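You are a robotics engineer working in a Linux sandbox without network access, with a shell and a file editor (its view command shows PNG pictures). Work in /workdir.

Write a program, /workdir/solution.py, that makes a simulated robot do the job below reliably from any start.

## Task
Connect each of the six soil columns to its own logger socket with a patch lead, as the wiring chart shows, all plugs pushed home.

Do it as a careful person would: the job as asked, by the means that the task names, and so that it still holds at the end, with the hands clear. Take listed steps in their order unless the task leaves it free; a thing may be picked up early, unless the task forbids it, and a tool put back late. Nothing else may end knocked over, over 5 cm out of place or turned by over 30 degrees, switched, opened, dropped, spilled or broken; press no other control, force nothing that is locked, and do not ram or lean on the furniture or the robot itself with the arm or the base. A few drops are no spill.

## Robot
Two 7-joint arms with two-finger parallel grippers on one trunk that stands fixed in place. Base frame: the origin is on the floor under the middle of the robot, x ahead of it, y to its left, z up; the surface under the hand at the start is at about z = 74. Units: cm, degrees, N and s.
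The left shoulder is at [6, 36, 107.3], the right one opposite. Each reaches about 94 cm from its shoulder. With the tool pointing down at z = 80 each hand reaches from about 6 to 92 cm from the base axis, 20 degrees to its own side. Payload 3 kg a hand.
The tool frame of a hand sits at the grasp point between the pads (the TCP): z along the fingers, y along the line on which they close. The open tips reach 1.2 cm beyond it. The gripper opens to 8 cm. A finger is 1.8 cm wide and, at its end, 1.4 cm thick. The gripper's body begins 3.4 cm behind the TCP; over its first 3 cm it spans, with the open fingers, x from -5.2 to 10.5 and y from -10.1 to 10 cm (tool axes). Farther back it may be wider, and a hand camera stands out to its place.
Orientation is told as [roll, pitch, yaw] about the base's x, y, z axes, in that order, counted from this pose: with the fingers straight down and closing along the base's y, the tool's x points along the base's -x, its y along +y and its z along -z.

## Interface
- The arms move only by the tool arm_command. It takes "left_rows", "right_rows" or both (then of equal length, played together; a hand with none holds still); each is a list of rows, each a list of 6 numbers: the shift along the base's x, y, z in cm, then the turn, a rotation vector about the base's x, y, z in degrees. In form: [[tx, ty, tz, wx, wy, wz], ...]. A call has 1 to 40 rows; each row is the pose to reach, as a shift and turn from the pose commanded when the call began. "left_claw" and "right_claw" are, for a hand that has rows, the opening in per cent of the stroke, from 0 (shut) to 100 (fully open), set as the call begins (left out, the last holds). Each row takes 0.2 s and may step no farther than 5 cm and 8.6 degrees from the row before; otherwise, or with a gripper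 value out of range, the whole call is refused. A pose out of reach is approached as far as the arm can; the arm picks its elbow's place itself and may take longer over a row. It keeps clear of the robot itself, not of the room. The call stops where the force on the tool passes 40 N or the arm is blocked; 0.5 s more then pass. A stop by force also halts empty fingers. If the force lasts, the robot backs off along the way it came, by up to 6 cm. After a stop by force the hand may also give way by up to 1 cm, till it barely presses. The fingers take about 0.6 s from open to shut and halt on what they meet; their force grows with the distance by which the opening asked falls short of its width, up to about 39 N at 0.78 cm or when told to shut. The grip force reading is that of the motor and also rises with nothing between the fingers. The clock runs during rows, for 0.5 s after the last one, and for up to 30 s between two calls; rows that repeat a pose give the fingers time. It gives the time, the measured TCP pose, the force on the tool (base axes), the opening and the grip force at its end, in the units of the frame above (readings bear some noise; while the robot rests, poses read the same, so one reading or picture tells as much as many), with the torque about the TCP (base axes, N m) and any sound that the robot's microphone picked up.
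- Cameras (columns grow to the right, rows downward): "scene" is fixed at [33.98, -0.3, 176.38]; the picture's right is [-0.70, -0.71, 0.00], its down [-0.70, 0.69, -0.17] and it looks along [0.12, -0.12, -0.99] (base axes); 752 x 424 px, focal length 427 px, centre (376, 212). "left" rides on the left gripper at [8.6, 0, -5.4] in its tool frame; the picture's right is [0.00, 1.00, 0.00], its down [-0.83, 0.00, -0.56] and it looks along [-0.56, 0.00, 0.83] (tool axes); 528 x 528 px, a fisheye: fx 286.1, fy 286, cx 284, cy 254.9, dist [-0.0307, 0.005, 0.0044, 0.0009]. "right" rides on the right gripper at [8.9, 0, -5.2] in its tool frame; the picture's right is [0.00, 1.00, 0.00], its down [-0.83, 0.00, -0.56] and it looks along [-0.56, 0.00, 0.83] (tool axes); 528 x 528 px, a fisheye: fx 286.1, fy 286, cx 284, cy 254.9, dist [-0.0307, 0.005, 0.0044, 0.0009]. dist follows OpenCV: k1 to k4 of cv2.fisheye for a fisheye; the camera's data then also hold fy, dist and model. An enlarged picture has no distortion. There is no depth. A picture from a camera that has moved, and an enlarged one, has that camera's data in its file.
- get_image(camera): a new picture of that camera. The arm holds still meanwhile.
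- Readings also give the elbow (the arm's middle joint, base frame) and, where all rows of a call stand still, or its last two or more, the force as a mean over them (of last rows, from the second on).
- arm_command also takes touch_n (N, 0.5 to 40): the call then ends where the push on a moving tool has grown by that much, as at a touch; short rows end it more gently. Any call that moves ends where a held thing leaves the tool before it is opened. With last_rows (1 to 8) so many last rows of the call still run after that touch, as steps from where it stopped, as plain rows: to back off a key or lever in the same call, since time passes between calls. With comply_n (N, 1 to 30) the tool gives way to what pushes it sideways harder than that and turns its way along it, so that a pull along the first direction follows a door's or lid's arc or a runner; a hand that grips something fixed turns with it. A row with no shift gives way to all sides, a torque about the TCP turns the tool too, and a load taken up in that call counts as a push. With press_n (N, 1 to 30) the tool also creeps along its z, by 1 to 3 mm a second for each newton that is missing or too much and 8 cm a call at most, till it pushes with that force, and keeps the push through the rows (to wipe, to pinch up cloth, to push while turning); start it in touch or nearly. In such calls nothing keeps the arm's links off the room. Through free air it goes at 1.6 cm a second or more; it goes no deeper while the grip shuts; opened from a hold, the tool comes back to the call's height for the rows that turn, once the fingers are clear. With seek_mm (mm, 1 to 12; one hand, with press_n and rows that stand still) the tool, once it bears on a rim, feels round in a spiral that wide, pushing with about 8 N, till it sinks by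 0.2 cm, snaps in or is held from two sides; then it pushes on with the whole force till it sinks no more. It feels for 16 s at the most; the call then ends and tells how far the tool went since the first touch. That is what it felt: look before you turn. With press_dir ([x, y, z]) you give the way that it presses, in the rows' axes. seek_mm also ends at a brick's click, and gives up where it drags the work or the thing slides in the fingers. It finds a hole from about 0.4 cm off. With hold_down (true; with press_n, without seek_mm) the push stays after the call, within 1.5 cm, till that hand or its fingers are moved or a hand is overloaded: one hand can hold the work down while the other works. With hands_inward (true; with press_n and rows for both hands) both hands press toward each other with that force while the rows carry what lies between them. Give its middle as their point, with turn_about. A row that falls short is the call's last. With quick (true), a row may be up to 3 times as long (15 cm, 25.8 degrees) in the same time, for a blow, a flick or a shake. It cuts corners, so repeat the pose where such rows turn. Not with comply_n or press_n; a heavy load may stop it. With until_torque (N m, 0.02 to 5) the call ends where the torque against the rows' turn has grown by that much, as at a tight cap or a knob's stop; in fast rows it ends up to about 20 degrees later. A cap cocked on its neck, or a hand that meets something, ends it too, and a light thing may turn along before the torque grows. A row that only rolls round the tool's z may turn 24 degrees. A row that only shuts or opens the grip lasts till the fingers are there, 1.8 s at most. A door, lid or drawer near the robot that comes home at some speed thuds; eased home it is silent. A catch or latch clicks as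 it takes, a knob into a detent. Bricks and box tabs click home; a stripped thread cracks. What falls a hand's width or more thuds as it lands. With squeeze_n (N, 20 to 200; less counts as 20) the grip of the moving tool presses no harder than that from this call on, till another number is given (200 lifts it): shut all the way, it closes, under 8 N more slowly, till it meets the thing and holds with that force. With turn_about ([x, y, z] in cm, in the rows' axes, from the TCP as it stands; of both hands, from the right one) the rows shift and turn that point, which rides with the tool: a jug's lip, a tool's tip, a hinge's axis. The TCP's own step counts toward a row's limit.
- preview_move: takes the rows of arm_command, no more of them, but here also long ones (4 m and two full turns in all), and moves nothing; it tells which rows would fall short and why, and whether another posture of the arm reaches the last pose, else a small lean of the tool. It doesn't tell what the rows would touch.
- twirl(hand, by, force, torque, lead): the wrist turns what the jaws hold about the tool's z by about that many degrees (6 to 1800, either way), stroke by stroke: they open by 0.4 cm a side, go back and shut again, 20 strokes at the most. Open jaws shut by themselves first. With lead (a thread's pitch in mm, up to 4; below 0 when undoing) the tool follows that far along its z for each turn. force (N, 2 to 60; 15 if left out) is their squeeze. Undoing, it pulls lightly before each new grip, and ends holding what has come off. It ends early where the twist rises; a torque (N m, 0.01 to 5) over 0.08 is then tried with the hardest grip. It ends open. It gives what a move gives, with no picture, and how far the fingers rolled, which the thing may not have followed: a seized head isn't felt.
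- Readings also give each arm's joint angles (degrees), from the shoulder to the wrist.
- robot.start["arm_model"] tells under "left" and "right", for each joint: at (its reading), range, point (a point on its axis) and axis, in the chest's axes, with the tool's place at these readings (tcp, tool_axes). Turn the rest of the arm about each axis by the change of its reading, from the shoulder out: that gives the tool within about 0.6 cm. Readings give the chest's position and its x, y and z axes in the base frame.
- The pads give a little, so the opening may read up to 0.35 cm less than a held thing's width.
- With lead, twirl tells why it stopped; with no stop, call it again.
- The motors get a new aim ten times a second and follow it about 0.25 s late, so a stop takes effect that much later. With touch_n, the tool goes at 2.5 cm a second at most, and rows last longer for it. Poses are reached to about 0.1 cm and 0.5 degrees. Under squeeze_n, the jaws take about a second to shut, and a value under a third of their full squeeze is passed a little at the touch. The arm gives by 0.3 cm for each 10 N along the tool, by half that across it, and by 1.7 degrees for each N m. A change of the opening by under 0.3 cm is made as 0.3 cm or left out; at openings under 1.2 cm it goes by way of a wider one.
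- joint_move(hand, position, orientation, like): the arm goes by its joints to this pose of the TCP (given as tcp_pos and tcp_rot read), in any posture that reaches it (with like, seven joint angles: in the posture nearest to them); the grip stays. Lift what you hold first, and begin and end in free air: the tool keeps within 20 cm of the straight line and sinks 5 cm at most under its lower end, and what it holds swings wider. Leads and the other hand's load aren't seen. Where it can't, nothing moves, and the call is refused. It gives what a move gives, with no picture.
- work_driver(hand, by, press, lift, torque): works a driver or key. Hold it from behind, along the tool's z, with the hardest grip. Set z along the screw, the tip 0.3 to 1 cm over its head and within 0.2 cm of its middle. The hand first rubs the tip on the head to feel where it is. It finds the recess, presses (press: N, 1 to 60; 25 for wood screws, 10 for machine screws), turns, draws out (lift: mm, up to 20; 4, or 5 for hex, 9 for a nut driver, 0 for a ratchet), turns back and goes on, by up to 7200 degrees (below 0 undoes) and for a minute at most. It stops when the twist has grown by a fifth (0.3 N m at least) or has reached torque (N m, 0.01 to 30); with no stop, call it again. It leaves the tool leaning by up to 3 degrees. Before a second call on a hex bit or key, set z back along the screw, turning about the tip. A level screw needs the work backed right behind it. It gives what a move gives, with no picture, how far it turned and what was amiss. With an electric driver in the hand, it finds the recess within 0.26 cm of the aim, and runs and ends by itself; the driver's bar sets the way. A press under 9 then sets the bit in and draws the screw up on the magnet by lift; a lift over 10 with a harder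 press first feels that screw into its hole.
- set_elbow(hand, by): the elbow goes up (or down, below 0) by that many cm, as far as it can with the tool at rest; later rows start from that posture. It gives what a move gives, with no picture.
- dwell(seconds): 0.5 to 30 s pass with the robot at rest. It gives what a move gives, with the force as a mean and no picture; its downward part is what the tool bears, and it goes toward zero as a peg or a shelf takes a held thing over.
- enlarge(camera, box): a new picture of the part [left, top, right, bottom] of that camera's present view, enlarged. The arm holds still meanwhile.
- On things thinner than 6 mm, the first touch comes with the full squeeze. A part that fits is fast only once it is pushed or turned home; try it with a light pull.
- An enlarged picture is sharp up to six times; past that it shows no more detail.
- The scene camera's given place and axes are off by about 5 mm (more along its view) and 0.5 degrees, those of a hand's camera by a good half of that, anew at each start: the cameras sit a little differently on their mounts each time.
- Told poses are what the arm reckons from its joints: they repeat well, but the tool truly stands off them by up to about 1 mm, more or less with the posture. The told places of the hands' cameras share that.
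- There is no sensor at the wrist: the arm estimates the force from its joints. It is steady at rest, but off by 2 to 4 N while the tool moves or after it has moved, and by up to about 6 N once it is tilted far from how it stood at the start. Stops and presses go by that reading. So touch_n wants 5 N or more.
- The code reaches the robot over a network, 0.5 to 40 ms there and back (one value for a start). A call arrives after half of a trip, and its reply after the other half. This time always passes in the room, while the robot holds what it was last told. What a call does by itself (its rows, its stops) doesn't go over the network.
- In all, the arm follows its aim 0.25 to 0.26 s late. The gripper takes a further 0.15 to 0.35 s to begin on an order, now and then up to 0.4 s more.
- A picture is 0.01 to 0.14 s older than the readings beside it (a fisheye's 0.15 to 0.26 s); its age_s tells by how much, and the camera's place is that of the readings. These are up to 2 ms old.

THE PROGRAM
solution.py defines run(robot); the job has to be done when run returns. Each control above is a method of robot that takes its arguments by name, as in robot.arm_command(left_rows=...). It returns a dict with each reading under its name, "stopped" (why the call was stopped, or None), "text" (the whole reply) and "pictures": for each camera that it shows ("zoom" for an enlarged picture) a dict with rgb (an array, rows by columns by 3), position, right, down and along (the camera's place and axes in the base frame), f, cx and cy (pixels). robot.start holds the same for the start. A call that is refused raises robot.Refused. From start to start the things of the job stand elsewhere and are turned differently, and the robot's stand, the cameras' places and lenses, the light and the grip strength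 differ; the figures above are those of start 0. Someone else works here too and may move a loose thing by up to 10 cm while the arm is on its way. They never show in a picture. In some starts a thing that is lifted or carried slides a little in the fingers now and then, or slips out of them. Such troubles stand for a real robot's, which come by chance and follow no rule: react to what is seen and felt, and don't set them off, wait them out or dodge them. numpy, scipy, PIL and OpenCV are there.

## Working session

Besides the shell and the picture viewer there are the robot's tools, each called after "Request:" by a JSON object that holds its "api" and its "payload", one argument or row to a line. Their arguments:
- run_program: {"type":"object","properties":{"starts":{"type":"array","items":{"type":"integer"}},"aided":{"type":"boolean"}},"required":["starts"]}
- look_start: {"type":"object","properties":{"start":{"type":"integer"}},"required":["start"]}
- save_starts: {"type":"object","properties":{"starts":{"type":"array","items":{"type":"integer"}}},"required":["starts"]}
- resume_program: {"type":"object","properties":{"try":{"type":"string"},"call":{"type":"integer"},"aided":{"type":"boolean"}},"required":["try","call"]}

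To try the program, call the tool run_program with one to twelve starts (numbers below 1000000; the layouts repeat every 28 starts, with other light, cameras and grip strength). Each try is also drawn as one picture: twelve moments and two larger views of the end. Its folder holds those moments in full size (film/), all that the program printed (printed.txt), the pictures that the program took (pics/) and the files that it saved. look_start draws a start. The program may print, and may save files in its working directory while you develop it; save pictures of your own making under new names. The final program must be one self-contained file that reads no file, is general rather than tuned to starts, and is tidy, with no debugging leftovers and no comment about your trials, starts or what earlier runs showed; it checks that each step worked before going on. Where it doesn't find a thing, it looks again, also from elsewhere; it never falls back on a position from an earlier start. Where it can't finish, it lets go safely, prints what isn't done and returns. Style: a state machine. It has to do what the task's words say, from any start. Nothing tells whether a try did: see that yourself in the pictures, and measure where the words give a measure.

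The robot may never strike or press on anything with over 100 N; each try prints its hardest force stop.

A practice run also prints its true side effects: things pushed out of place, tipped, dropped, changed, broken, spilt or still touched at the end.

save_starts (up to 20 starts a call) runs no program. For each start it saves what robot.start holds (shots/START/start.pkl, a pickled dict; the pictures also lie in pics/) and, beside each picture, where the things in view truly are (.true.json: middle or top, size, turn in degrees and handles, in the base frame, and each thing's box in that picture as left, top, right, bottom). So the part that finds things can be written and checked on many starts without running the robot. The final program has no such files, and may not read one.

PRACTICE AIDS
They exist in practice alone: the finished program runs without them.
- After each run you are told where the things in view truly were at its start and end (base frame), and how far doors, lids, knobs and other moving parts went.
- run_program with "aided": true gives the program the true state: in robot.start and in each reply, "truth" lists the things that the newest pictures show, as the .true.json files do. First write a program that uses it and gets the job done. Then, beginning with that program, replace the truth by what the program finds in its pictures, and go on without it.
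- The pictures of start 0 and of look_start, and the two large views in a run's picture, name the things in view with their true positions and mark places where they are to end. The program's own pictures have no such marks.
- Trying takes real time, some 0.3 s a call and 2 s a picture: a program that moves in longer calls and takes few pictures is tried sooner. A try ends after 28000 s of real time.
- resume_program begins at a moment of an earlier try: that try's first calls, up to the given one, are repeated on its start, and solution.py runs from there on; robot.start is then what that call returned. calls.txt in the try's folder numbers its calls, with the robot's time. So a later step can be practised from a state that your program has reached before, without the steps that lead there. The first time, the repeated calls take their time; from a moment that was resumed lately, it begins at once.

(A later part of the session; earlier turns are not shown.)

```bash
cd /workdir && wc -l src/* && cat src/a_base.py
```

```text
  295 src/a_base.py
  178 src/b_rig.py
  184 src/c_map.py
  431 src/d_job.py
 1088 total
"""Wire six soil columns to a logger with patch leads, as the wiring chart shows.

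Lengths are in cm, angles in degrees. The rig frame has its origin on the bench under the
middle of the logger's face, u into the rig, v to the left and w up.
"""
from collections import Counter, namedtuple

import cv2
import numpy as np
from scipy import ndimage
from scipy.optimize import least_squares, linear_sum_assignment, minimize
from scipy.sparse.csgraph import dijkstra
from scipy.spatial import cKDTree
from scipy.spatial.transform import Rotation

BENCH_Z = 74.0
UP = np.array([0.0, 0.0, 1.0])

# The rig: logger sockets 1 to 6, then the columns' sockets from left to right.
SOCKET_V = np.array([9.25, 5.55, 1.85, -1.85, -5.55, -9.25, 35.0, 26.5, 18.0, -18.0, -26.5, -35.0])
SOCKET_W = 4.5
LOGGER_SOCKETS, COLUMN_SOCKETS = range(6), range(6, 12)
LOGGER_DEPTH, LOGGER_HALF_WIDTH, LOGGER_HEIGHT = 9.0, 12.0, 9.0
COLUMN_U, COLUMN_RADIUS, COLUMN_HEIGHT, SOIL_HEIGHT = 5.7, 3.3, 16.5, 14.25
SWATCH_U, SWATCH_W, SWATCH_PITCH, CHART_LEAN = 17.7, 10.85, 6.4, 30.0

# A plug, measured from the middle of its square body.
BODY_HALF_LENGTH, BODY_HALF_WIDTH, PIN_LENGTH, BOOT_LENGTH = 1.3, 0.6, 1.4, 1.0
LEAD_LENGTH = 52.0
LEAD_HUES = {"red": 358.0, "orange": 26.0, "yellow": 52.0, "green": 135.0, "blue": 226.0, "purple": 268.0}
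GREY_TINT = 0.2 * np.exp(1j * np.radians(215.0))

# The hand.
FINGER_HALF_WIDTH, FINGER_THICKNESS, FINGER_REACH, FULL_GAP = 0.9, 1.4, 1.18, 8.0
SIDE = {"left": 1, "right": -1}
SHOULDER = np.array([6.0, 36.0])
PARK = np.array([40.0, 50.0, 108.0])
CRUISE_Z = BENCH_Z + 18.0
GRIP_TILT, GRIP_BACK = 22.0, 0.5  # so held, a plug goes home before the hand meets a column
OPEN_GAP = 2.3
GUARD_N, PUSH_N = 10.0, 29.0
CABLE_GRIPS = [(skew, tilt, flip) for skew in (0, -20, 20, -35, 35) for tilt in (0, 10, 18) for flip in (0, 180)]

Pose = namedtuple("Pose", "xyz yaw tilt")
Plug = namedtuple("Plug", "xyz yaw score")
Spot = namedtuple("Spot", "xyz yaw plain")


class Setback(Exception):
    """A step did not work out; the job goes on from a fresh look at the bench."""


def heard(reply, sound):
    return any(line.startswith("heard") and sound in line for line in reply["text"].splitlines())


def heading(yaw):
    return np.array([np.cos(np.radians(yaw)), np.sin(np.radians(yaw)), 0.0])


def bearing(vector):
    return np.degrees(np.arctan2(vector[1], vector[0]))


def wrap(angle):
    return (angle + 180.0) % 360.0 - 180.0


def tool_axes(yaw, tilt, roll=0.0):
    """Tool axes (columns) with the fingers tilted from straight down toward the heading."""
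    return Rotation.from_euler("xyz", [roll, -tilt, yaw], degrees=True).as_matrix() * [-1.0, 1.0, -1.0]


def tip_drop(tilt):
    """How far the lowest edge of the fingertips lies under the TCP."""
    return FINGER_REACH * np.cos(np.radians(tilt)) + FINGER_HALF_WIDTH * abs(np.sin(np.radians(tilt)))


class View:
    """A picture with its camera model."""

    def __init__(self, picture, shift=0.0):
        self.rgb = picture["rgb"].astype(np.float32)
        self.position = np.array(picture["position"], float) + shift
        left, _, right = np.linalg.svd(np.array([picture["right"], picture["down"], picture["along"]], float).T)
        self.axes = left @ right
        self.focal = np.array([picture["f"], picture.get("fy", picture["f"])])
        self.centre = np.array([picture["cx"], picture["cy"]])
        self.dist = np.array(picture["dist"]) if picture.get("model") == "fisheye" else None

    def project(self, points):
        local = (np.asarray(points, float) - self.position) @ self.axes
        if self.dist is None:
            return self.centre + self.focal * local[..., :2] / np.maximum(local[..., 2:], 1e-3)
        radius = np.hypot(local[..., 0], local[..., 1]) + 1e-9
        angle = np.arctan2(radius, local[..., 2])
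        bent = angle * np.polyval(np.r_[self.dist[::-1], 1.0], angle ** 2)
        return self.centre + self.focal * local[..., :2] * (bent / radius)[..., None]

    def colours(self, points):
        return sample(self.rgb, self.project(points))


def sample(image, pixels):
    """Interpolated image values at a two-dimensional array of pixel positions; zero outside."""
    pixels = np.clip(pixels, -1e4, 1e4).astype(np.float32)
    return cv2.remap(image, pixels[..., 0], pixels[..., 1], cv2.INTER_LINEAR)


def grid(origin, row_axis, row_span, column_axis, column_span, cell):
    """Points of a plane patch, as an array of rows by columns."""
    rows = np.arange(row_span[0], row_span[1] + cell / 2, cell)
    columns = np.arange(column_span[0], column_span[1] + cell / 2, cell)
    return origin + rows[:, None, None] * row_axis + columns[None, :, None] * column_axis


class Hand:
    """One arm: moves in terms of position, heading and tilt, and takes calibrated pictures."""

    def __init__(self, robot, name):
        self.robot, self.name, self.side = robot, name, SIDE[name]
        self.mount_error = np.zeros(3)
        self.white = None
        self.heard_pop = False
        self.yaw = 0.0
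        self.read(robot.start)

    def read(self, reply):
        roll, pitch, yaw = reply[self.name + "_tcp_rot"]
        self.xyz = np.array(reply[self.name + "_tcp_pos"], float)
        self.axes = tool_axes(yaw, -pitch, roll)
        self.yaw += wrap(yaw - self.yaw)
        self.tilt = -pitch
        self.gap = reply[self.name + "_finger_gap"]
        self.force = np.array(reply[self.name + "_ft_force"], float)

    @property
    def pose(self):
        return Pose(self.xyz, self.yaw, self.tilt)

    def stretch(self, point):
        return float(np.linalg.norm(point[:2] - SHOULDER * [1, self.side]))

    def twist(self, point, yaw):
        """How far a heading at this point lies from the middle of the wrist's range."""
        return wrap(yaw - bearing(point[:2] - SHOULDER * [1, self.side]) + 60.0 * self.side)

    def unwound(self, point, yaw):
        """The same heading within the range that the wrist can turn through."""
        return yaw + 360.0 * round((self.twist(point, yaw) - 60.0 * self.side - yaw) / 360.0)

    def rows_to(self, poses):
        return [[*map(float, pose.xyz - self.xyz),
                 *map(float, Rotation.from_matrix(tool_axes(pose.yaw, pose.tilt) @ self.axes.T).as_rotvec(degrees=True))]
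                for pose in poses]

    def path(self, waypoints, step, turn):
        poses, last = [], self.pose
        for goal in waypoints:
            angle = np.hypot(goal.yaw - last.yaw, goal.tilt - last.tilt)
            count = int(np.ceil(max(np.linalg.norm(goal.xyz - last.xyz) / step, angle / turn, 1e-6)))
            poses += [Pose(*(a + (b - a) * (k + 1) / count for a, b in zip(last, goal))) for k in range(count)]
            last = goal
        return poses

    def command(self, rows, gap=None, **options):
        options[self.name + "_rows"] = rows
        if gap is not None:
            options[self.name + "_claw"] = float(np.clip(100.0 * gap / FULL_GAP, 0.0, 100.0))
        reply = self.robot.arm_command(**options)
        self.read(reply)
        self.heard_pop |= heard(reply, "pop")
        return reply

    def move(self, *waypoints, step=4.0, turn=7.5, gap=None, **options):
        """Pass through the waypoints and come to rest; tell whether the last one was reached."""
        poses = self.path(waypoints, step, turn)
        poses += poses[-1:] * 2
        while poses:
            count = 1
            while count < min(len(poses), 40) and abs(poses[count].yaw - self.yaw) < 140.0:
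                count += 1
            if self.command(self.rows_to(poses[:count]), gap, **options)["stopped"]:
                return False
            if np.linalg.norm(self.xyz - poses[count - 1].xyz) > 0.8:
                return False
            poses = poses[count:]
        return abs(self.yaw - waypoints[-1].yaw) < 3.0

    def go(self, *waypoints, **options):
        if not self.move(*waypoints, **options):
            raise Setback(f"the {self.name} hand did not get to {np.round(waypoints[-1].xyz, 1)}")

    def travel(self, goal, gap=None):
        """Go to a pose with nothing in the hand, by way of a height that clears the columns."""
        height = max(CRUISE_Z, min(self.xyz[2], goal.xyz[2]))
        start, end = (pose._replace(xyz=np.r_[pose.xyz[:2], max(pose.xyz[2], height)]) for pose in (self.pose, goal))
        if np.linalg.norm((goal.xyz - self.xyz)[:2]) < 3.0 and abs(goal.yaw - self.yaw) < 20.0:
            return self.move(goal, gap=gap)
        return self.move(start, end, goal, gap=gap)

    def park(self):
        goal = Pose(PARK * [1, self.side, 1], 0.0, 0.0)
        return np.linalg.norm(goal.xyz - self.xyz) < 2.0 or self.travel(goal)

    def shifted(self, shift):
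        return Pose(self.xyz + shift, self.yaw, self.tilt)

    def set_gap(self, gap):
        self.command([[0.0] * 6] * 6, gap)

    def look(self, box=None):
        if box is None:
            picture = self.robot.get_image(camera=self.name)["pictures"][self.name]
        else:
            picture = self.robot.enlarge(camera=self.name, box=[int(round(b)) for b in box])["pictures"]["zoom"]
        return View(picture, self.axes @ self.mount_error)

    def pixel_of(self, point):
        """Where a point would show in this hand's plain picture now."""
        start = self.robot.start
        roll, pitch, yaw = start[self.name + "_tcp_rot"]
        local = (point - self.xyz) @ self.axes - self.mount_error
        return View(start["pictures"][self.name]).project(
            start[self.name + "_tcp_pos"] + tool_axes(yaw, -pitch, roll) @ local)

    def look_closely(self, point, half_size):
        """An enlarged picture round a point, half_size pixels of the plain picture to each side."""
        size = self.robot.start["pictures"][self.name]["rgb"].shape[0]
        middle = np.clip(self.pixel_of(point), half_size, size - half_size)
        return self.look(np.r_[middle - half_size, middle + half_size])


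def fit_outline(view, image, outline, start, spread, reaches):
    """Fit a model's outline to the places where the image falls off most steeply outward.

    outline(params) gives points on the model's edges and their outward normals in the picture.
    Returns the parameters and the share of the points that lie on an edge.
    """
    params = np.array(start, float)
    for reach in reaches:
        place, normals = outline(params)
        offsets = np.arange(-reach - 3.0, reach + 3.01, 0.5)
        pixels = view.project(place(params))
        profiles = sample(image, pixels[:, None] + offsets[None, :, None] * normals[:, None])
        fall = -ndimage.gaussian_filter1d(profiles, 2.5, axis=1, order=1, mode="nearest")[:, 6:-6]
        offsets = offsets[6:-6]
        best = np.argmax(fall * (1.0 - 0.3 * (offsets / reach) ** 2), axis=1)
        strength = np.maximum(fall[np.arange(len(best)), best], 0.0)
        weights = np.clip(strength / (0.5 * np.median(strength) + 1e-9), 0.0, 1.0)
        targets = pixels + offsets[best, None] * normals

        def misfit(values):
            return np.sum((view.project(place(values)) - targets) * normals, axis=1)

        params = least_squares(lambda values: np.r_[weights * misfit(values), (values - start) / spread],
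                               params, loss="cauchy", f_scale=max(1.0, reach / 6.0)).x
    return params, float(np.mean((np.abs(misfit(params)) < 2.0) & (weights > 0.5)))


def pad_outline(gap):
    """Points (tool frame) on the edges of the black pads as the hand's camera sees them, and outward steps."""
    points, steps = [], []
    for side in (-1.0, 1.0):
        for first, last, outward in (((0.88, 0.1, 0.87), (0.88, 0.75, 0.87), (0.0, 0.0, 1.0)),
                                     ((-0.88, -0.01, 0.7), (-0.88, -0.01, -0.45), (0.0, -1.0, 0.0)),
                                     ((-0.88, 0.1, -0.6), (-0.88, 0.7, -0.6), (0.0, 0.0, -1.0))):
            edge = (np.linspace(first, last, 12) + [0.0, gap / 2, 0.0]) * [1.0, side, 1.0]
            points.append(edge)
            steps.append(np.tile(np.multiply(outward, [1.0, side, 1.0]), (len(edge), 1)))
    return np.vstack(points), np.vstack(steps)


def measure_mount(hand):
    """Find how far the camera sits off its told place from where it sees the open pads."""
    centre = hand.pixel_of(hand.xyz)
    view = hand.look(np.r_[centre - [160, 100], centre + [160, 80]])
    points, steps = pad_outline(hand.gap)

    def place(error):
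        return hand.xyz + (points - error) @ hand.axes.T

    def outline(error):
        normals = view.project(place(error) + 0.05 * steps @ hand.axes.T) - view.project(place(error))
        return place, normals / np.linalg.norm(normals, axis=1, keepdims=True)

    darkness = -view.rgb.mean(axis=2)
    smooth = cv2.GaussianBlur(np.log(8.0 - darkness), (0, 0), 1.5)
    span = np.arange(-0.9, 0.91, 0.075)
    trials = np.stack(np.meshgrid(span, span, span), axis=-1).reshape(-1, 1, 3)
    pixels, normals = view.project(place(trials)), outline(np.zeros(3))[1]
    contrast = np.clip(sample(smooth, pixels + 3 * normals) - sample(smooth, pixels - 3 * normals), -0.8, 0.8)
    rough = trials[np.argmax(contrast.sum(axis=1)), 0]
    error, share = fit_outline(view, darkness, outline, rough, np.full(3, 1.0), (5.0, 3.0))
    return hand.mount_error + error, share
```

```bash
cd /workdir && cat src/b_rig.py src/c_map.py
```

```text
class Rig:
    """Where the logger and the columns stand."""

    def __init__(self, origin, yaw):
        self.origin, self.yaw = np.array(origin, float), yaw
        self.axes = np.column_stack([heading(yaw), heading(yaw + 90.0), UP])
        self.inward, self.leftward = self.axes[:, 0], self.axes[:, 1]

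    def point(self, u, v, w=0.0):
        return self.origin + self.axes @ [u, v, w]

    def local(self, points):
        return (points - self.origin) @ self.axes

    def socket(self, index):
        return self.point(0.0, SOCKET_V[index], SOCKET_W)

    def pose(self, u, v, w, yaw=0.0, tilt=0.0):
        return Pose(self.point(u, v, w), self.yaw + yaw, tilt)


def hand_hull():
    """Points on the outside of the hand (tool frame), fingers left out."""
    def block(xs, ys, zs):
        return np.stack(np.meshgrid(xs, ys, zs), axis=-1).reshape(-1, 3)

    across = np.linspace(-10.2, 10.2, 18)
    turns = np.radians(np.arange(0, 360, 20))
    return np.vstack([block([-2.0, 0.0, 2.0], across, [-3.4]),
                      block([-2.7, 2.7], across, [-6.0]),
                      block([-3.2, 3.2], across, [-9.5]),
                      block([-5.2, -4.0], np.linspace(-2.2, 2.2, 5), [-4.55, -8.8]),
                      block([7.0, 8.8, 10.5], [-1.8, 0.0, 1.8], [-4.5, -8.0]),
                      np.column_stack([6.0 * np.cos(turns), 6.0 * np.sin(turns), np.full(len(turns), -11.0)])])


HAND_HULL = hand_hull()


def hand_clearance(rig, pose, plugged, gap=3.0):
    """Least distance between the hand at this pose and the rig with its plugged-in plugs."""
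    reach = gap / 2 + FINGER_THICKNESS
    fingers = [(x, y, FINGER_REACH) for x in (-FINGER_HALF_WIDTH, FINGER_HALF_WIDTH) for y in (-reach, 0.0, reach)]
    u, v, w = rig.local(pose.xyz + np.vstack([HAND_HULL, fingers]) @ tool_axes(pose.yaw, pose.tilt).T).T

    def to_block(front, middle, half_width, top):
        gaps = np.array([front - u, np.abs(v - middle) - half_width, w - top])
        return np.where(gaps.max(axis=0) > 0, np.linalg.norm(np.maximum(gaps, 0), axis=0), gaps.max(axis=0))

    distances = [to_block(0.0, 0.0, LOGGER_HALF_WIDTH, LOGGER_HEIGHT), to_block(0.0, 0.0, 39.0, 0.4)]
    for middle in SOCKET_V[COLUMN_SOCKETS]:
        distances.append(to_block(0.0, middle, 1.7, SOCKET_W + 1.7))
        distances.append(np.maximum(np.hypot(u - COLUMN_U, v - middle) - COLUMN_RADIUS, w - COLUMN_HEIGHT))
    distances += [to_block(-4.5, SOCKET_V[index], 0.8, SOCKET_W + 0.6) for index in plugged]
    return float(np.min(distances))


def find_logger(views):
    """Rough place of the rig from the logger's green top, or None."""
    cell = 0.3
    points = grid(np.array([0.0, 0.0, BENCH_Z + LOGGER_HEIGHT]), heading(0), (30, 105), heading(90), (-60, 60), cell)
    green = np.zeros(points.shape[:2], np.float32)
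    for view in views:
        hue, saturation, value = cv2.split(cv2.cvtColor(view.colours(points) / 255.0, cv2.COLOR_RGB2HSV))
        green += (hue > 135) & (hue < 195) & (saturation > 0.3) & (value > 0.12)
    offsets = grid(np.zeros(3), heading(0), (-18, 18), heading(90), (-18, 18), cell)
    best_area, best = 60.0, None
    for yaw in np.arange(-30.0, 30.1, 1.5):
        u, v = offsets @ heading(yaw), np.abs(offsets @ heading(yaw + 90.0))
        top = (u > 0) & (u < LOGGER_DEPTH) & (v < LOGGER_HALF_WIDTH)
        rim = (u > -1.5) & (u < LOGGER_DEPTH + 1.5) & (v < LOGGER_HALF_WIDTH + 1.5)
        area = cv2.filter2D(green, -1, (2.0 * top - rim).astype(np.float32)) * cell ** 2
        index = np.unravel_index(np.argmax(area), area.shape)
        if area[index] > best_area:
            best_area, best = area[index], Rig([*points[index][:2], BENCH_Z], yaw)
    return best


def find_hole(view, rig, place, reach, ring=(0.36, 0.52)):
    """Pixel of a round dark hole in a plain face within reach of the given place, or None."""
    cell = 0.025
    span = (-reach - 0.6, reach + 0.6)
    points = grid(place, UP, span, rig.leftward, span, cell)
    grey = view.colours(points).mean(axis=2)
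    if grey.min() <= 0.0:
        return None
    wide = cv2.GaussianBlur(grey, (0, 0), 0.36 / cell)
    dip = (1.0 - cv2.GaussianBlur(grey, (0, 0), 0.12 / cell) / wide) * (np.linalg.norm(points - place, axis=2) < reach)
    index = np.unravel_index(np.argmax(dip), dip.shape)
    radius = np.linalg.norm(points - points[index], axis=2)
    rim = cv2.GaussianBlur(grey, (0, 0), 0.04 / cell)[(radius > ring[0]) & (radius < ring[1])]
    if dip[index] < 0.12 or rim.std() > 0.09 * rim.mean():
        return None
    weights = np.maximum(0.88 * rim.mean() - grey, 0.0) * (radius < ring[0])
    return view.project(np.tensordot(weights, points, 2) / weights.sum())


def fit_rig(views, rough):
    """Exact place of the rig from the socket holes in close views, or None."""
    dips = []
    for view in views:
        grey = view.rgb.mean(axis=2) + 1.0
        dips.append(np.clip(1.0 - cv2.GaussianBlur(grey, (0, 0), 1.5) / cv2.GaussianBlur(grey, (0, 0), 5.0), 0.0, 0.15))
    span = np.arange(-2.0, 2.01, 0.1)
    shifts = np.stack(np.meshgrid(span, span, [-0.3, 0.0, 0.3]), axis=-1).reshape(-1, 1, 3)
    best_score, rig = -1.0, rough
    for yaw in rough.yaw + np.arange(-4.5, 4.51, 0.25):
        holes = np.array([Rig(rough.origin, yaw).socket(index) for index in range(12)])
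        scores = sum(sample(dip, view.project(holes + shifts)).sum(axis=1) for view, dip in zip(views, dips))
        if scores.max() > best_score:
            best_score, rig = scores.max(), Rig(rough.origin + shifts[np.argmax(scores), 0], yaw)
    for reach in (0.7, 0.4):
        found = [(view, index, find_hole(view, rig, rig.socket(index), reach)) for view in views for index in range(12)
                 if np.linalg.norm(rig.socket(index) - view.position) < 33.0]
        found = [item for item in found if item[2] is not None]
        if len(found) < 10:
            return None

        def misfit(params):
            return np.concatenate([view.project(Rig(params[:3], params[3]).socket(index)) - pixel
                                   for view, index, pixel in found])

        params = least_squares(misfit, np.r_[rig.origin, rig.yaw], loss="soft_l1").x
        rig = Rig(params[:3], params[3])
    return Rig([*params[:2], BENCH_Z], params[3]) if np.percentile(np.abs(misfit(params)), 80) < 3.5 else None


def bench_colour(view, rig):
    """The bench's colour in this picture; colours are judged relative to it."""
    colours = view.colours(grid(rig.origin, rig.inward, (-28, -2), rig.leftward, (-36, 36), 0.5)).reshape(-1, 3)
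    return np.median(colours[colours.min(axis=1) > 25.0], axis=0)


def read_swatches(view, rig):
    """Colours of the row of six swatches on the chart, socket 1 first."""
    slope = np.sin(np.radians(CHART_LEAN)) * rig.inward + np.cos(np.radians(CHART_LEAN)) * UP
    pitch, half_width, half_height = 32, 4, 6
    best_score, best = -1.0, None
    for scale in np.arange(0.8, 1.25, 0.015):
        image = view.colours(grid(rig.point(SWATCH_U, 0.0, SWATCH_W), slope, (-10, 10), -rig.leftward, (-40, 40),
                                  scale * SWATCH_PITCH / pitch))
        logs = np.log(image + 10.0)
        size = (2 * half_width + 1, 2 * half_height + 1)
        inside = cv2.blur(logs, size)
        uneven = np.sqrt(np.maximum(cv2.blur(logs ** 2, size) - inside ** 2, 0.0).sum(axis=2))
        beside, below = cv2.blur(logs, (3, size[1])), cv2.blur(logs, (size[0], 2))
        card = [np.roll(beside, 11, 1), np.roll(beside, -11, 1), np.roll(below, 12, 0), np.roll(below, -12, 0)]
        contrast = np.min([np.linalg.norm(inside - side, axis=2) for side in card], axis=0)
        boxed = np.clip(contrast - uneven - np.linalg.norm(card[0] - card[1], axis=2), 0.0, 0.3)
        boxed = np.sqrt(cv2.blur(boxed, (3, 3)).clip(0.0))
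        for rise in np.arange(-4.0, 4.1, 0.5):
            steps = np.round(np.outer(np.arange(6) - 2.5, [rise, pitch])).astype(int)
            score = sum(np.roll(boxed, tuple(-step), (0, 1)) for step in steps)
            if score.max() > best_score:
                rows, columns = ((np.unravel_index(np.argmax(score), score.shape) + steps) % score.shape).T
                best_score, best = score.max(), cv2.blur(image, (5, 7))[rows, columns]
    return best / bench_colour(view, rig)


def soil_colour(view, rig, index):
    top = grid(rig.point(COLUMN_U, SOCKET_V[index], SOIL_HEIGHT), rig.inward, (-1.2, 1.2), rig.leftward, (-1.2, 1.2), 0.2)
    return np.median(view.colours(top), axis=(0, 1)) / bench_colour(view, rig)


def match_soils(soils, swatches):
    """The swatch for each soil, the worst colour misfit and the margin over the next best pairing."""
    def features(colours):
        logs = np.log(np.asarray(colours) + 0.03)
        logs -= logs.mean(axis=0)
        return logs - 0.6 * logs.mean(axis=1, keepdims=True)

    cost = np.sum((features(soils)[:, None] - features(swatches)[None]) ** 2, axis=2)
    order = linear_sum_assignment(cost)[1]
    margin = min(cost[a, order[b]] + cost[b, order[a]] - cost[a, order[a]] - cost[b, order[b]]
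                 for a in range(6) for b in range(a))
    return tuple(map(int, order)), float(cost[range(6), order].max()), float(margin)


def lead_masks(relative, blur):
    """For each lead, the pixels of its colour in an image given relative to the bench's colour.

    Tints between the bench's beige and plain grey count as no colour; glare and blur only add those.
    A blurred edge, up to blur pixels wide, is cut at half its height.
    """
    hue, saturation, value = cv2.split(cv2.cvtColor(relative.astype(np.float32), cv2.COLOR_RGB2HSV))
    tint = saturation * np.exp(1j * np.radians(hue))
    vividness = np.abs(tint - GREY_TINT * np.clip((tint / GREY_TINT).real, -0.3, 1.3))
    gaps = np.abs(wrap(np.angle(tint - GREY_TINT / 2, deg=True)[..., None] - np.array(list(LEAD_HUES.values()))))
    chroma = (vividness * value).astype(np.float32)
    least = np.maximum(0.05, 0.45 * cv2.dilate(chroma, np.ones((2 * blur + 1,) * 2)))
    coloured = (vividness > 0.13) & (chroma > least) & (gaps.min(axis=-1) < 35.0)
    return {colour: coloured & (gaps.argmin(axis=-1) == k) for k, colour in enumerate(LEAD_HUES)}


class BenchMap:
    """A picture laid flat on the bench in front of the rig, sorted into leads and bare bench."""

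    def __init__(self, view, rig, white, u_span, v_span, cell, height=BODY_HALF_WIDTH):
        self.view, self.rig, self.cell = view, rig, cell
        self.corner = np.array([u_span[0], v_span[0]])
        self.points = grid(rig.point(0, 0, height), rig.inward, u_span, rig.leftward, v_span, cell)
        relative = cv2.GaussianBlur(view.colours(self.points), (0, 0), 0.04 / cell) / white
        value = relative.max(axis=2)
        self.seen = ndimage.binary_erosion(value > 0.02, iterations=2, border_value=1)
        small = cv2.resize(value, None, fx=cell / 0.4, fy=cell / 0.4, interpolation=cv2.INTER_AREA)
        level = cv2.resize(ndimage.median_filter(small, 13), value.shape[::-1])
        wide = cv2.getStructuringElement(cv2.MORPH_ELLIPSE, (int(2.8 / cell),) * 2)
        self.leads = {colour: mask & self.seen & (cv2.dilate(cv2.erode(mask.astype(np.uint8), wide), wide, iterations=2) == 0)
                      for colour, mask in lead_masks(relative, round(0.3 / cell)).items()}
        self.coloured = np.any(list(self.leads.values()), axis=0)
        self.dark = self.seen & (value < 0.4 * level) & (value - relative.min(axis=2) < 0.12)
        self.coloured &= ~self.dark

    def cell_of(self, points):
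        """Map positions (column, row) at which the camera shows these points."""
        camera = self.view.position
        share = (self.points[0, 0, 2] - camera[2]) / (points[..., 2:] - camera[2])
        return ((self.rig.local(camera + share * (points - camera))[..., :2] - self.corner) / self.cell)[..., ::-1]

    def stamp(self, image, points, value, origin=0.0):
        """Fill the outline of a convex thing as it shows in the map."""
        corners = np.round((self.cell_of(points) - origin) * 16).astype(np.int32)
        cv2.fillConvexPoly(image, cv2.convexHull(corners), value, shift=4)

    def plugs(self, colour):
        """The plugs of this colour that lie in the map, best match first."""
        own = self.leads[colour] & ~self.dark
        depth = ndimage.distance_transform_edt(cv2.morphologyEx(own.astype(np.uint8), cv2.MORPH_CLOSE, np.ones((3, 3))))
        found = []
        for _ in range(8):
            index = np.unravel_index(np.argmax(depth), depth.shape)
            if depth[index] * self.cell < 0.36:
                break
            depth[np.linalg.norm(self.points - self.points[index], axis=2) < 1.6] = 0.0
            found.append(self.match_plug(own, index))
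        best = []
        for plug in sorted(found, key=lambda plug: -plug.score):
            if plug.score > 0.5 and all(np.linalg.norm(plug.xyz - other.xyz) > 1.1 for other in best):
                best.append(plug)
        return best

    def match_plug(self, own, index):
        half, slack = int(2.9 / self.cell), int(1.3 / self.cell)
        size = half + slack
        hidden = self.coloured & ~own
        layers = [np.where(own, 1.0, np.where(hidden, 0.2, -1.0)),
                  np.where(self.dark, 1.0, np.where(hidden, 0.2, -0.5)),
                  own * 1.0]
        layers = [np.pad(layer, size)[index[0]:index[0] + 2 * size + 1, index[1]:index[1] + 2 * size + 1]
                  .astype(np.float32) for layer in layers]
        middle, origin = self.points[index], np.array(index[::-1]) - half

        def trial(yaw):
            body, boot, halo = np.zeros((3, 2 * half + 1, 2 * half + 1), np.float32)
            self.stamp(halo, box_corners(middle, yaw, (-1.7, 1.8), 1.05, 0.6), 1.0, origin)
            self.stamp(boot, box_corners(middle, yaw, (-2.2, -1.35), 0.22, 0.22), 1.0, origin)
            self.stamp(body, box_corners(middle, yaw, (-1.28, 1.28), 0.56, 0.56), 1.0, origin)
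            body, boot, halo = body * (1 - boot), boot * (1 - body), halo * (1 - body) * (1 - boot)
            scores = sum(weight * cv2.matchTemplate(layer, kernel, cv2.TM_CCORR) / max(kernel.sum(), 1.0)
                         for weight, layer, kernel in zip((0.75, 0.25, -0.5), layers, (body, boot, halo)))
            row, column = np.unravel_index(np.argmax(scores), scores.shape)
            shift = ((row - slack) * self.rig.inward + (column - slack) * self.rig.leftward) * self.cell
            return Plug(middle + shift, wrap(yaw), float(scores[row, column]))

        rough = max(map(trial, np.arange(0.0, 360.0, 10.0)), key=lambda plug: plug.score)
        return max(map(trial, rough.yaw + np.arange(-8.0, 8.1, 1.0)), key=lambda plug: plug.score)

    def patch(self, middle, yaw, along, half_width, half_height=0.0):
        """The cells in which a box shows."""
        image = np.zeros(self.seen.shape, np.uint8)
        self.stamp(image, box_corners(middle, yaw, along, half_width, half_height), 1)
        return image > 0

    def area(self, mask):
        return np.count_nonzero(mask) * self.cell ** 2

    def others(self, colour):
        """The cells that show other leads, less thin fringes of mixed colour."""
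        kernel = np.ones((round(0.25 / self.cell),) * 2)
        return ndimage.binary_opening(self.coloured & ~self.leads[colour], kernel)

    def cable(self, colour, plugs):
        """Spots along a lead's cable; at a plain one it runs single and fairly straight."""
        own = self.leads[colour] & ~self.dark
        for plug in plugs:
            own = own & ~self.patch(plug.xyz, plug.yaw, (-1.7, 1.7), 0.85, 0.6)
        points = self.points[own]
        tree, spots = cKDTree(points), []
        for point in points[np.unique(np.round(points / 0.6), axis=0, return_index=True)[1]]:
            near = points[tree.query_ball_point(point, 1.3)]
            if len(near) * self.cell ** 2 > 0.25:
                spreads, axes = np.linalg.eigh(np.cov(near.T))
                middle = near.mean(axis=0) + axes[:, 2] * (axes[:, 2] @ (point - near.mean(axis=0)))
                spots.append(Spot(middle, bearing(axes[:, 2]), spreads[1] < 0.07 and spreads[2] > 0.35))
        return spots


def lengths_along(spots, start):
    """Length of cable from a point to each spot, bridging the gaps where other cables cross it."""
    points = np.array([spot.xyz for spot in spots])
    steps = points[:, None] - points[None]
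    lengths = np.linalg.norm(steps, axis=2) + 1e-6
    aligned = np.abs(np.einsum("ijk,ik->ij", steps, [heading(spot.yaw) for spot in spots])) > 0.8 * lengths
    links = np.where((lengths < 1.1) | (aligned & aligned.T & (lengths < 4.0)), lengths, lengths ** 2 + 30.0)
    offsets = np.linalg.norm(points - start, axis=1)
    return offsets.min() + dijkstra(links, indices=np.argmin(offsets))


def box_corners(middle, yaw, along, half_width, half_height):
    return np.array([middle + a * heading(yaw) + b * heading(yaw + 90.0) + c * UP
                     for a in along for b in (-half_width, half_width) for c in (-half_height, half_height)])


def ring(middle, axis, radius):
    side = np.cross(UP, axis)
    side /= np.linalg.norm(side)
    turns = np.radians(np.arange(0, 360, 30))[:, None]
    return middle + radius * (np.cos(turns) * side + np.sin(turns) * np.cross(axis, side))


def plug_axis(yaw, pitch):
    return np.cos(np.radians(pitch)) * heading(yaw) + np.sin(np.radians(pitch)) * UP


def fit_plug(view, white, colour, middle, yaw):
    """Shift along, rise and pitch of a plug seen from behind, against its expected middle, and the match."""
    relative = cv2.GaussianBlur(cv2.resize(view.rgb, None, fx=0.5, fy=0.5, interpolation=cv2.INTER_AREA), (0, 0), 1.0) / white
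    own, brightness, side = lead_masks(relative, 0)[colour], relative.max(axis=2), heading(yaw + 90.0)
    slack = np.array([0.8, 0.9, 30.0])
    left, right = np.sort(view.project(middle + np.outer([-0.75, 0.75], side))[:, 0] / 2).astype(int)
    edged = own[:, max(left, 0):right].sum(axis=1, keepdims=True) >= 2
    on_body = np.where(own, 1.0, np.where(brightness < 0.2, 0.0, -1.0))
    on_top = np.where(edged, 0.7, -0.7) * np.ones(own.shape)  # glare whitens the top face but not its edges
    on_boot = np.where(~own & (brightness < 0.45), 1.0, -1.0)

    def match(params):
        centre, axis = middle + params[0] * heading(yaw) + params[1] * UP, plug_axis(yaw, params[2])
        body = np.array([centre + 1.25 * a * axis + 0.57 * (b * side + c * np.cross(axis, side))
                         for c in (-1, 1) for a in (-1, 1) for b in (-1, 1)])
        tail = centre - (BODY_HALF_LENGTH + BOOT_LENGTH) * axis
        boot = np.vstack([ring(centre - BODY_HALF_LENGTH * axis, axis, 0.42), ring(tail, axis, 0.28)])
        cable = np.vstack([ring(tail, axis, 0.2), ring(tail - 2.0 * axis, axis, 0.2)])
        parts = ((body[4:], on_top), (body[[0, 1, 4, 5]], on_body), (boot, on_boot), (cable, 0.3 * on_body))
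        drawn = np.zeros(own.shape, np.uint8)
        for label, (points, _) in enumerate(parts, 1):
            corners = np.round((view.project(points) - 0.5) * 8).astype(np.int32)
            cv2.fillConvexPoly(drawn, cv2.convexHull(corners), label, shift=4)
        return sum(gain[drawn == label].sum() for label, (_, gain) in enumerate(parts, 1)), np.count_nonzero(drawn) + 1.0

    def merit(params):
        return match(params)[0] / nominal_area - 0.03 * np.sum((params / slack) ** 2)

    nominal_area = match(np.zeros(3))[1]
    trials = np.stack(np.meshgrid([0.0], np.linspace(-1, 1, 13), np.linspace(-1, 1, 11)), axis=-1).reshape(-1, 3) * slack
    best = max(trials, key=merit)
    for size in (0.25, 0.1):
        best = minimize(lambda params: -merit(params), best, method="Nelder-Mead",
                        options={"initial_simplex": best + np.vstack([np.zeros(3), np.diag(slack) * size]), "maxfev": 120}).x
    gain, area = match(best)
    return best, gain / area
```

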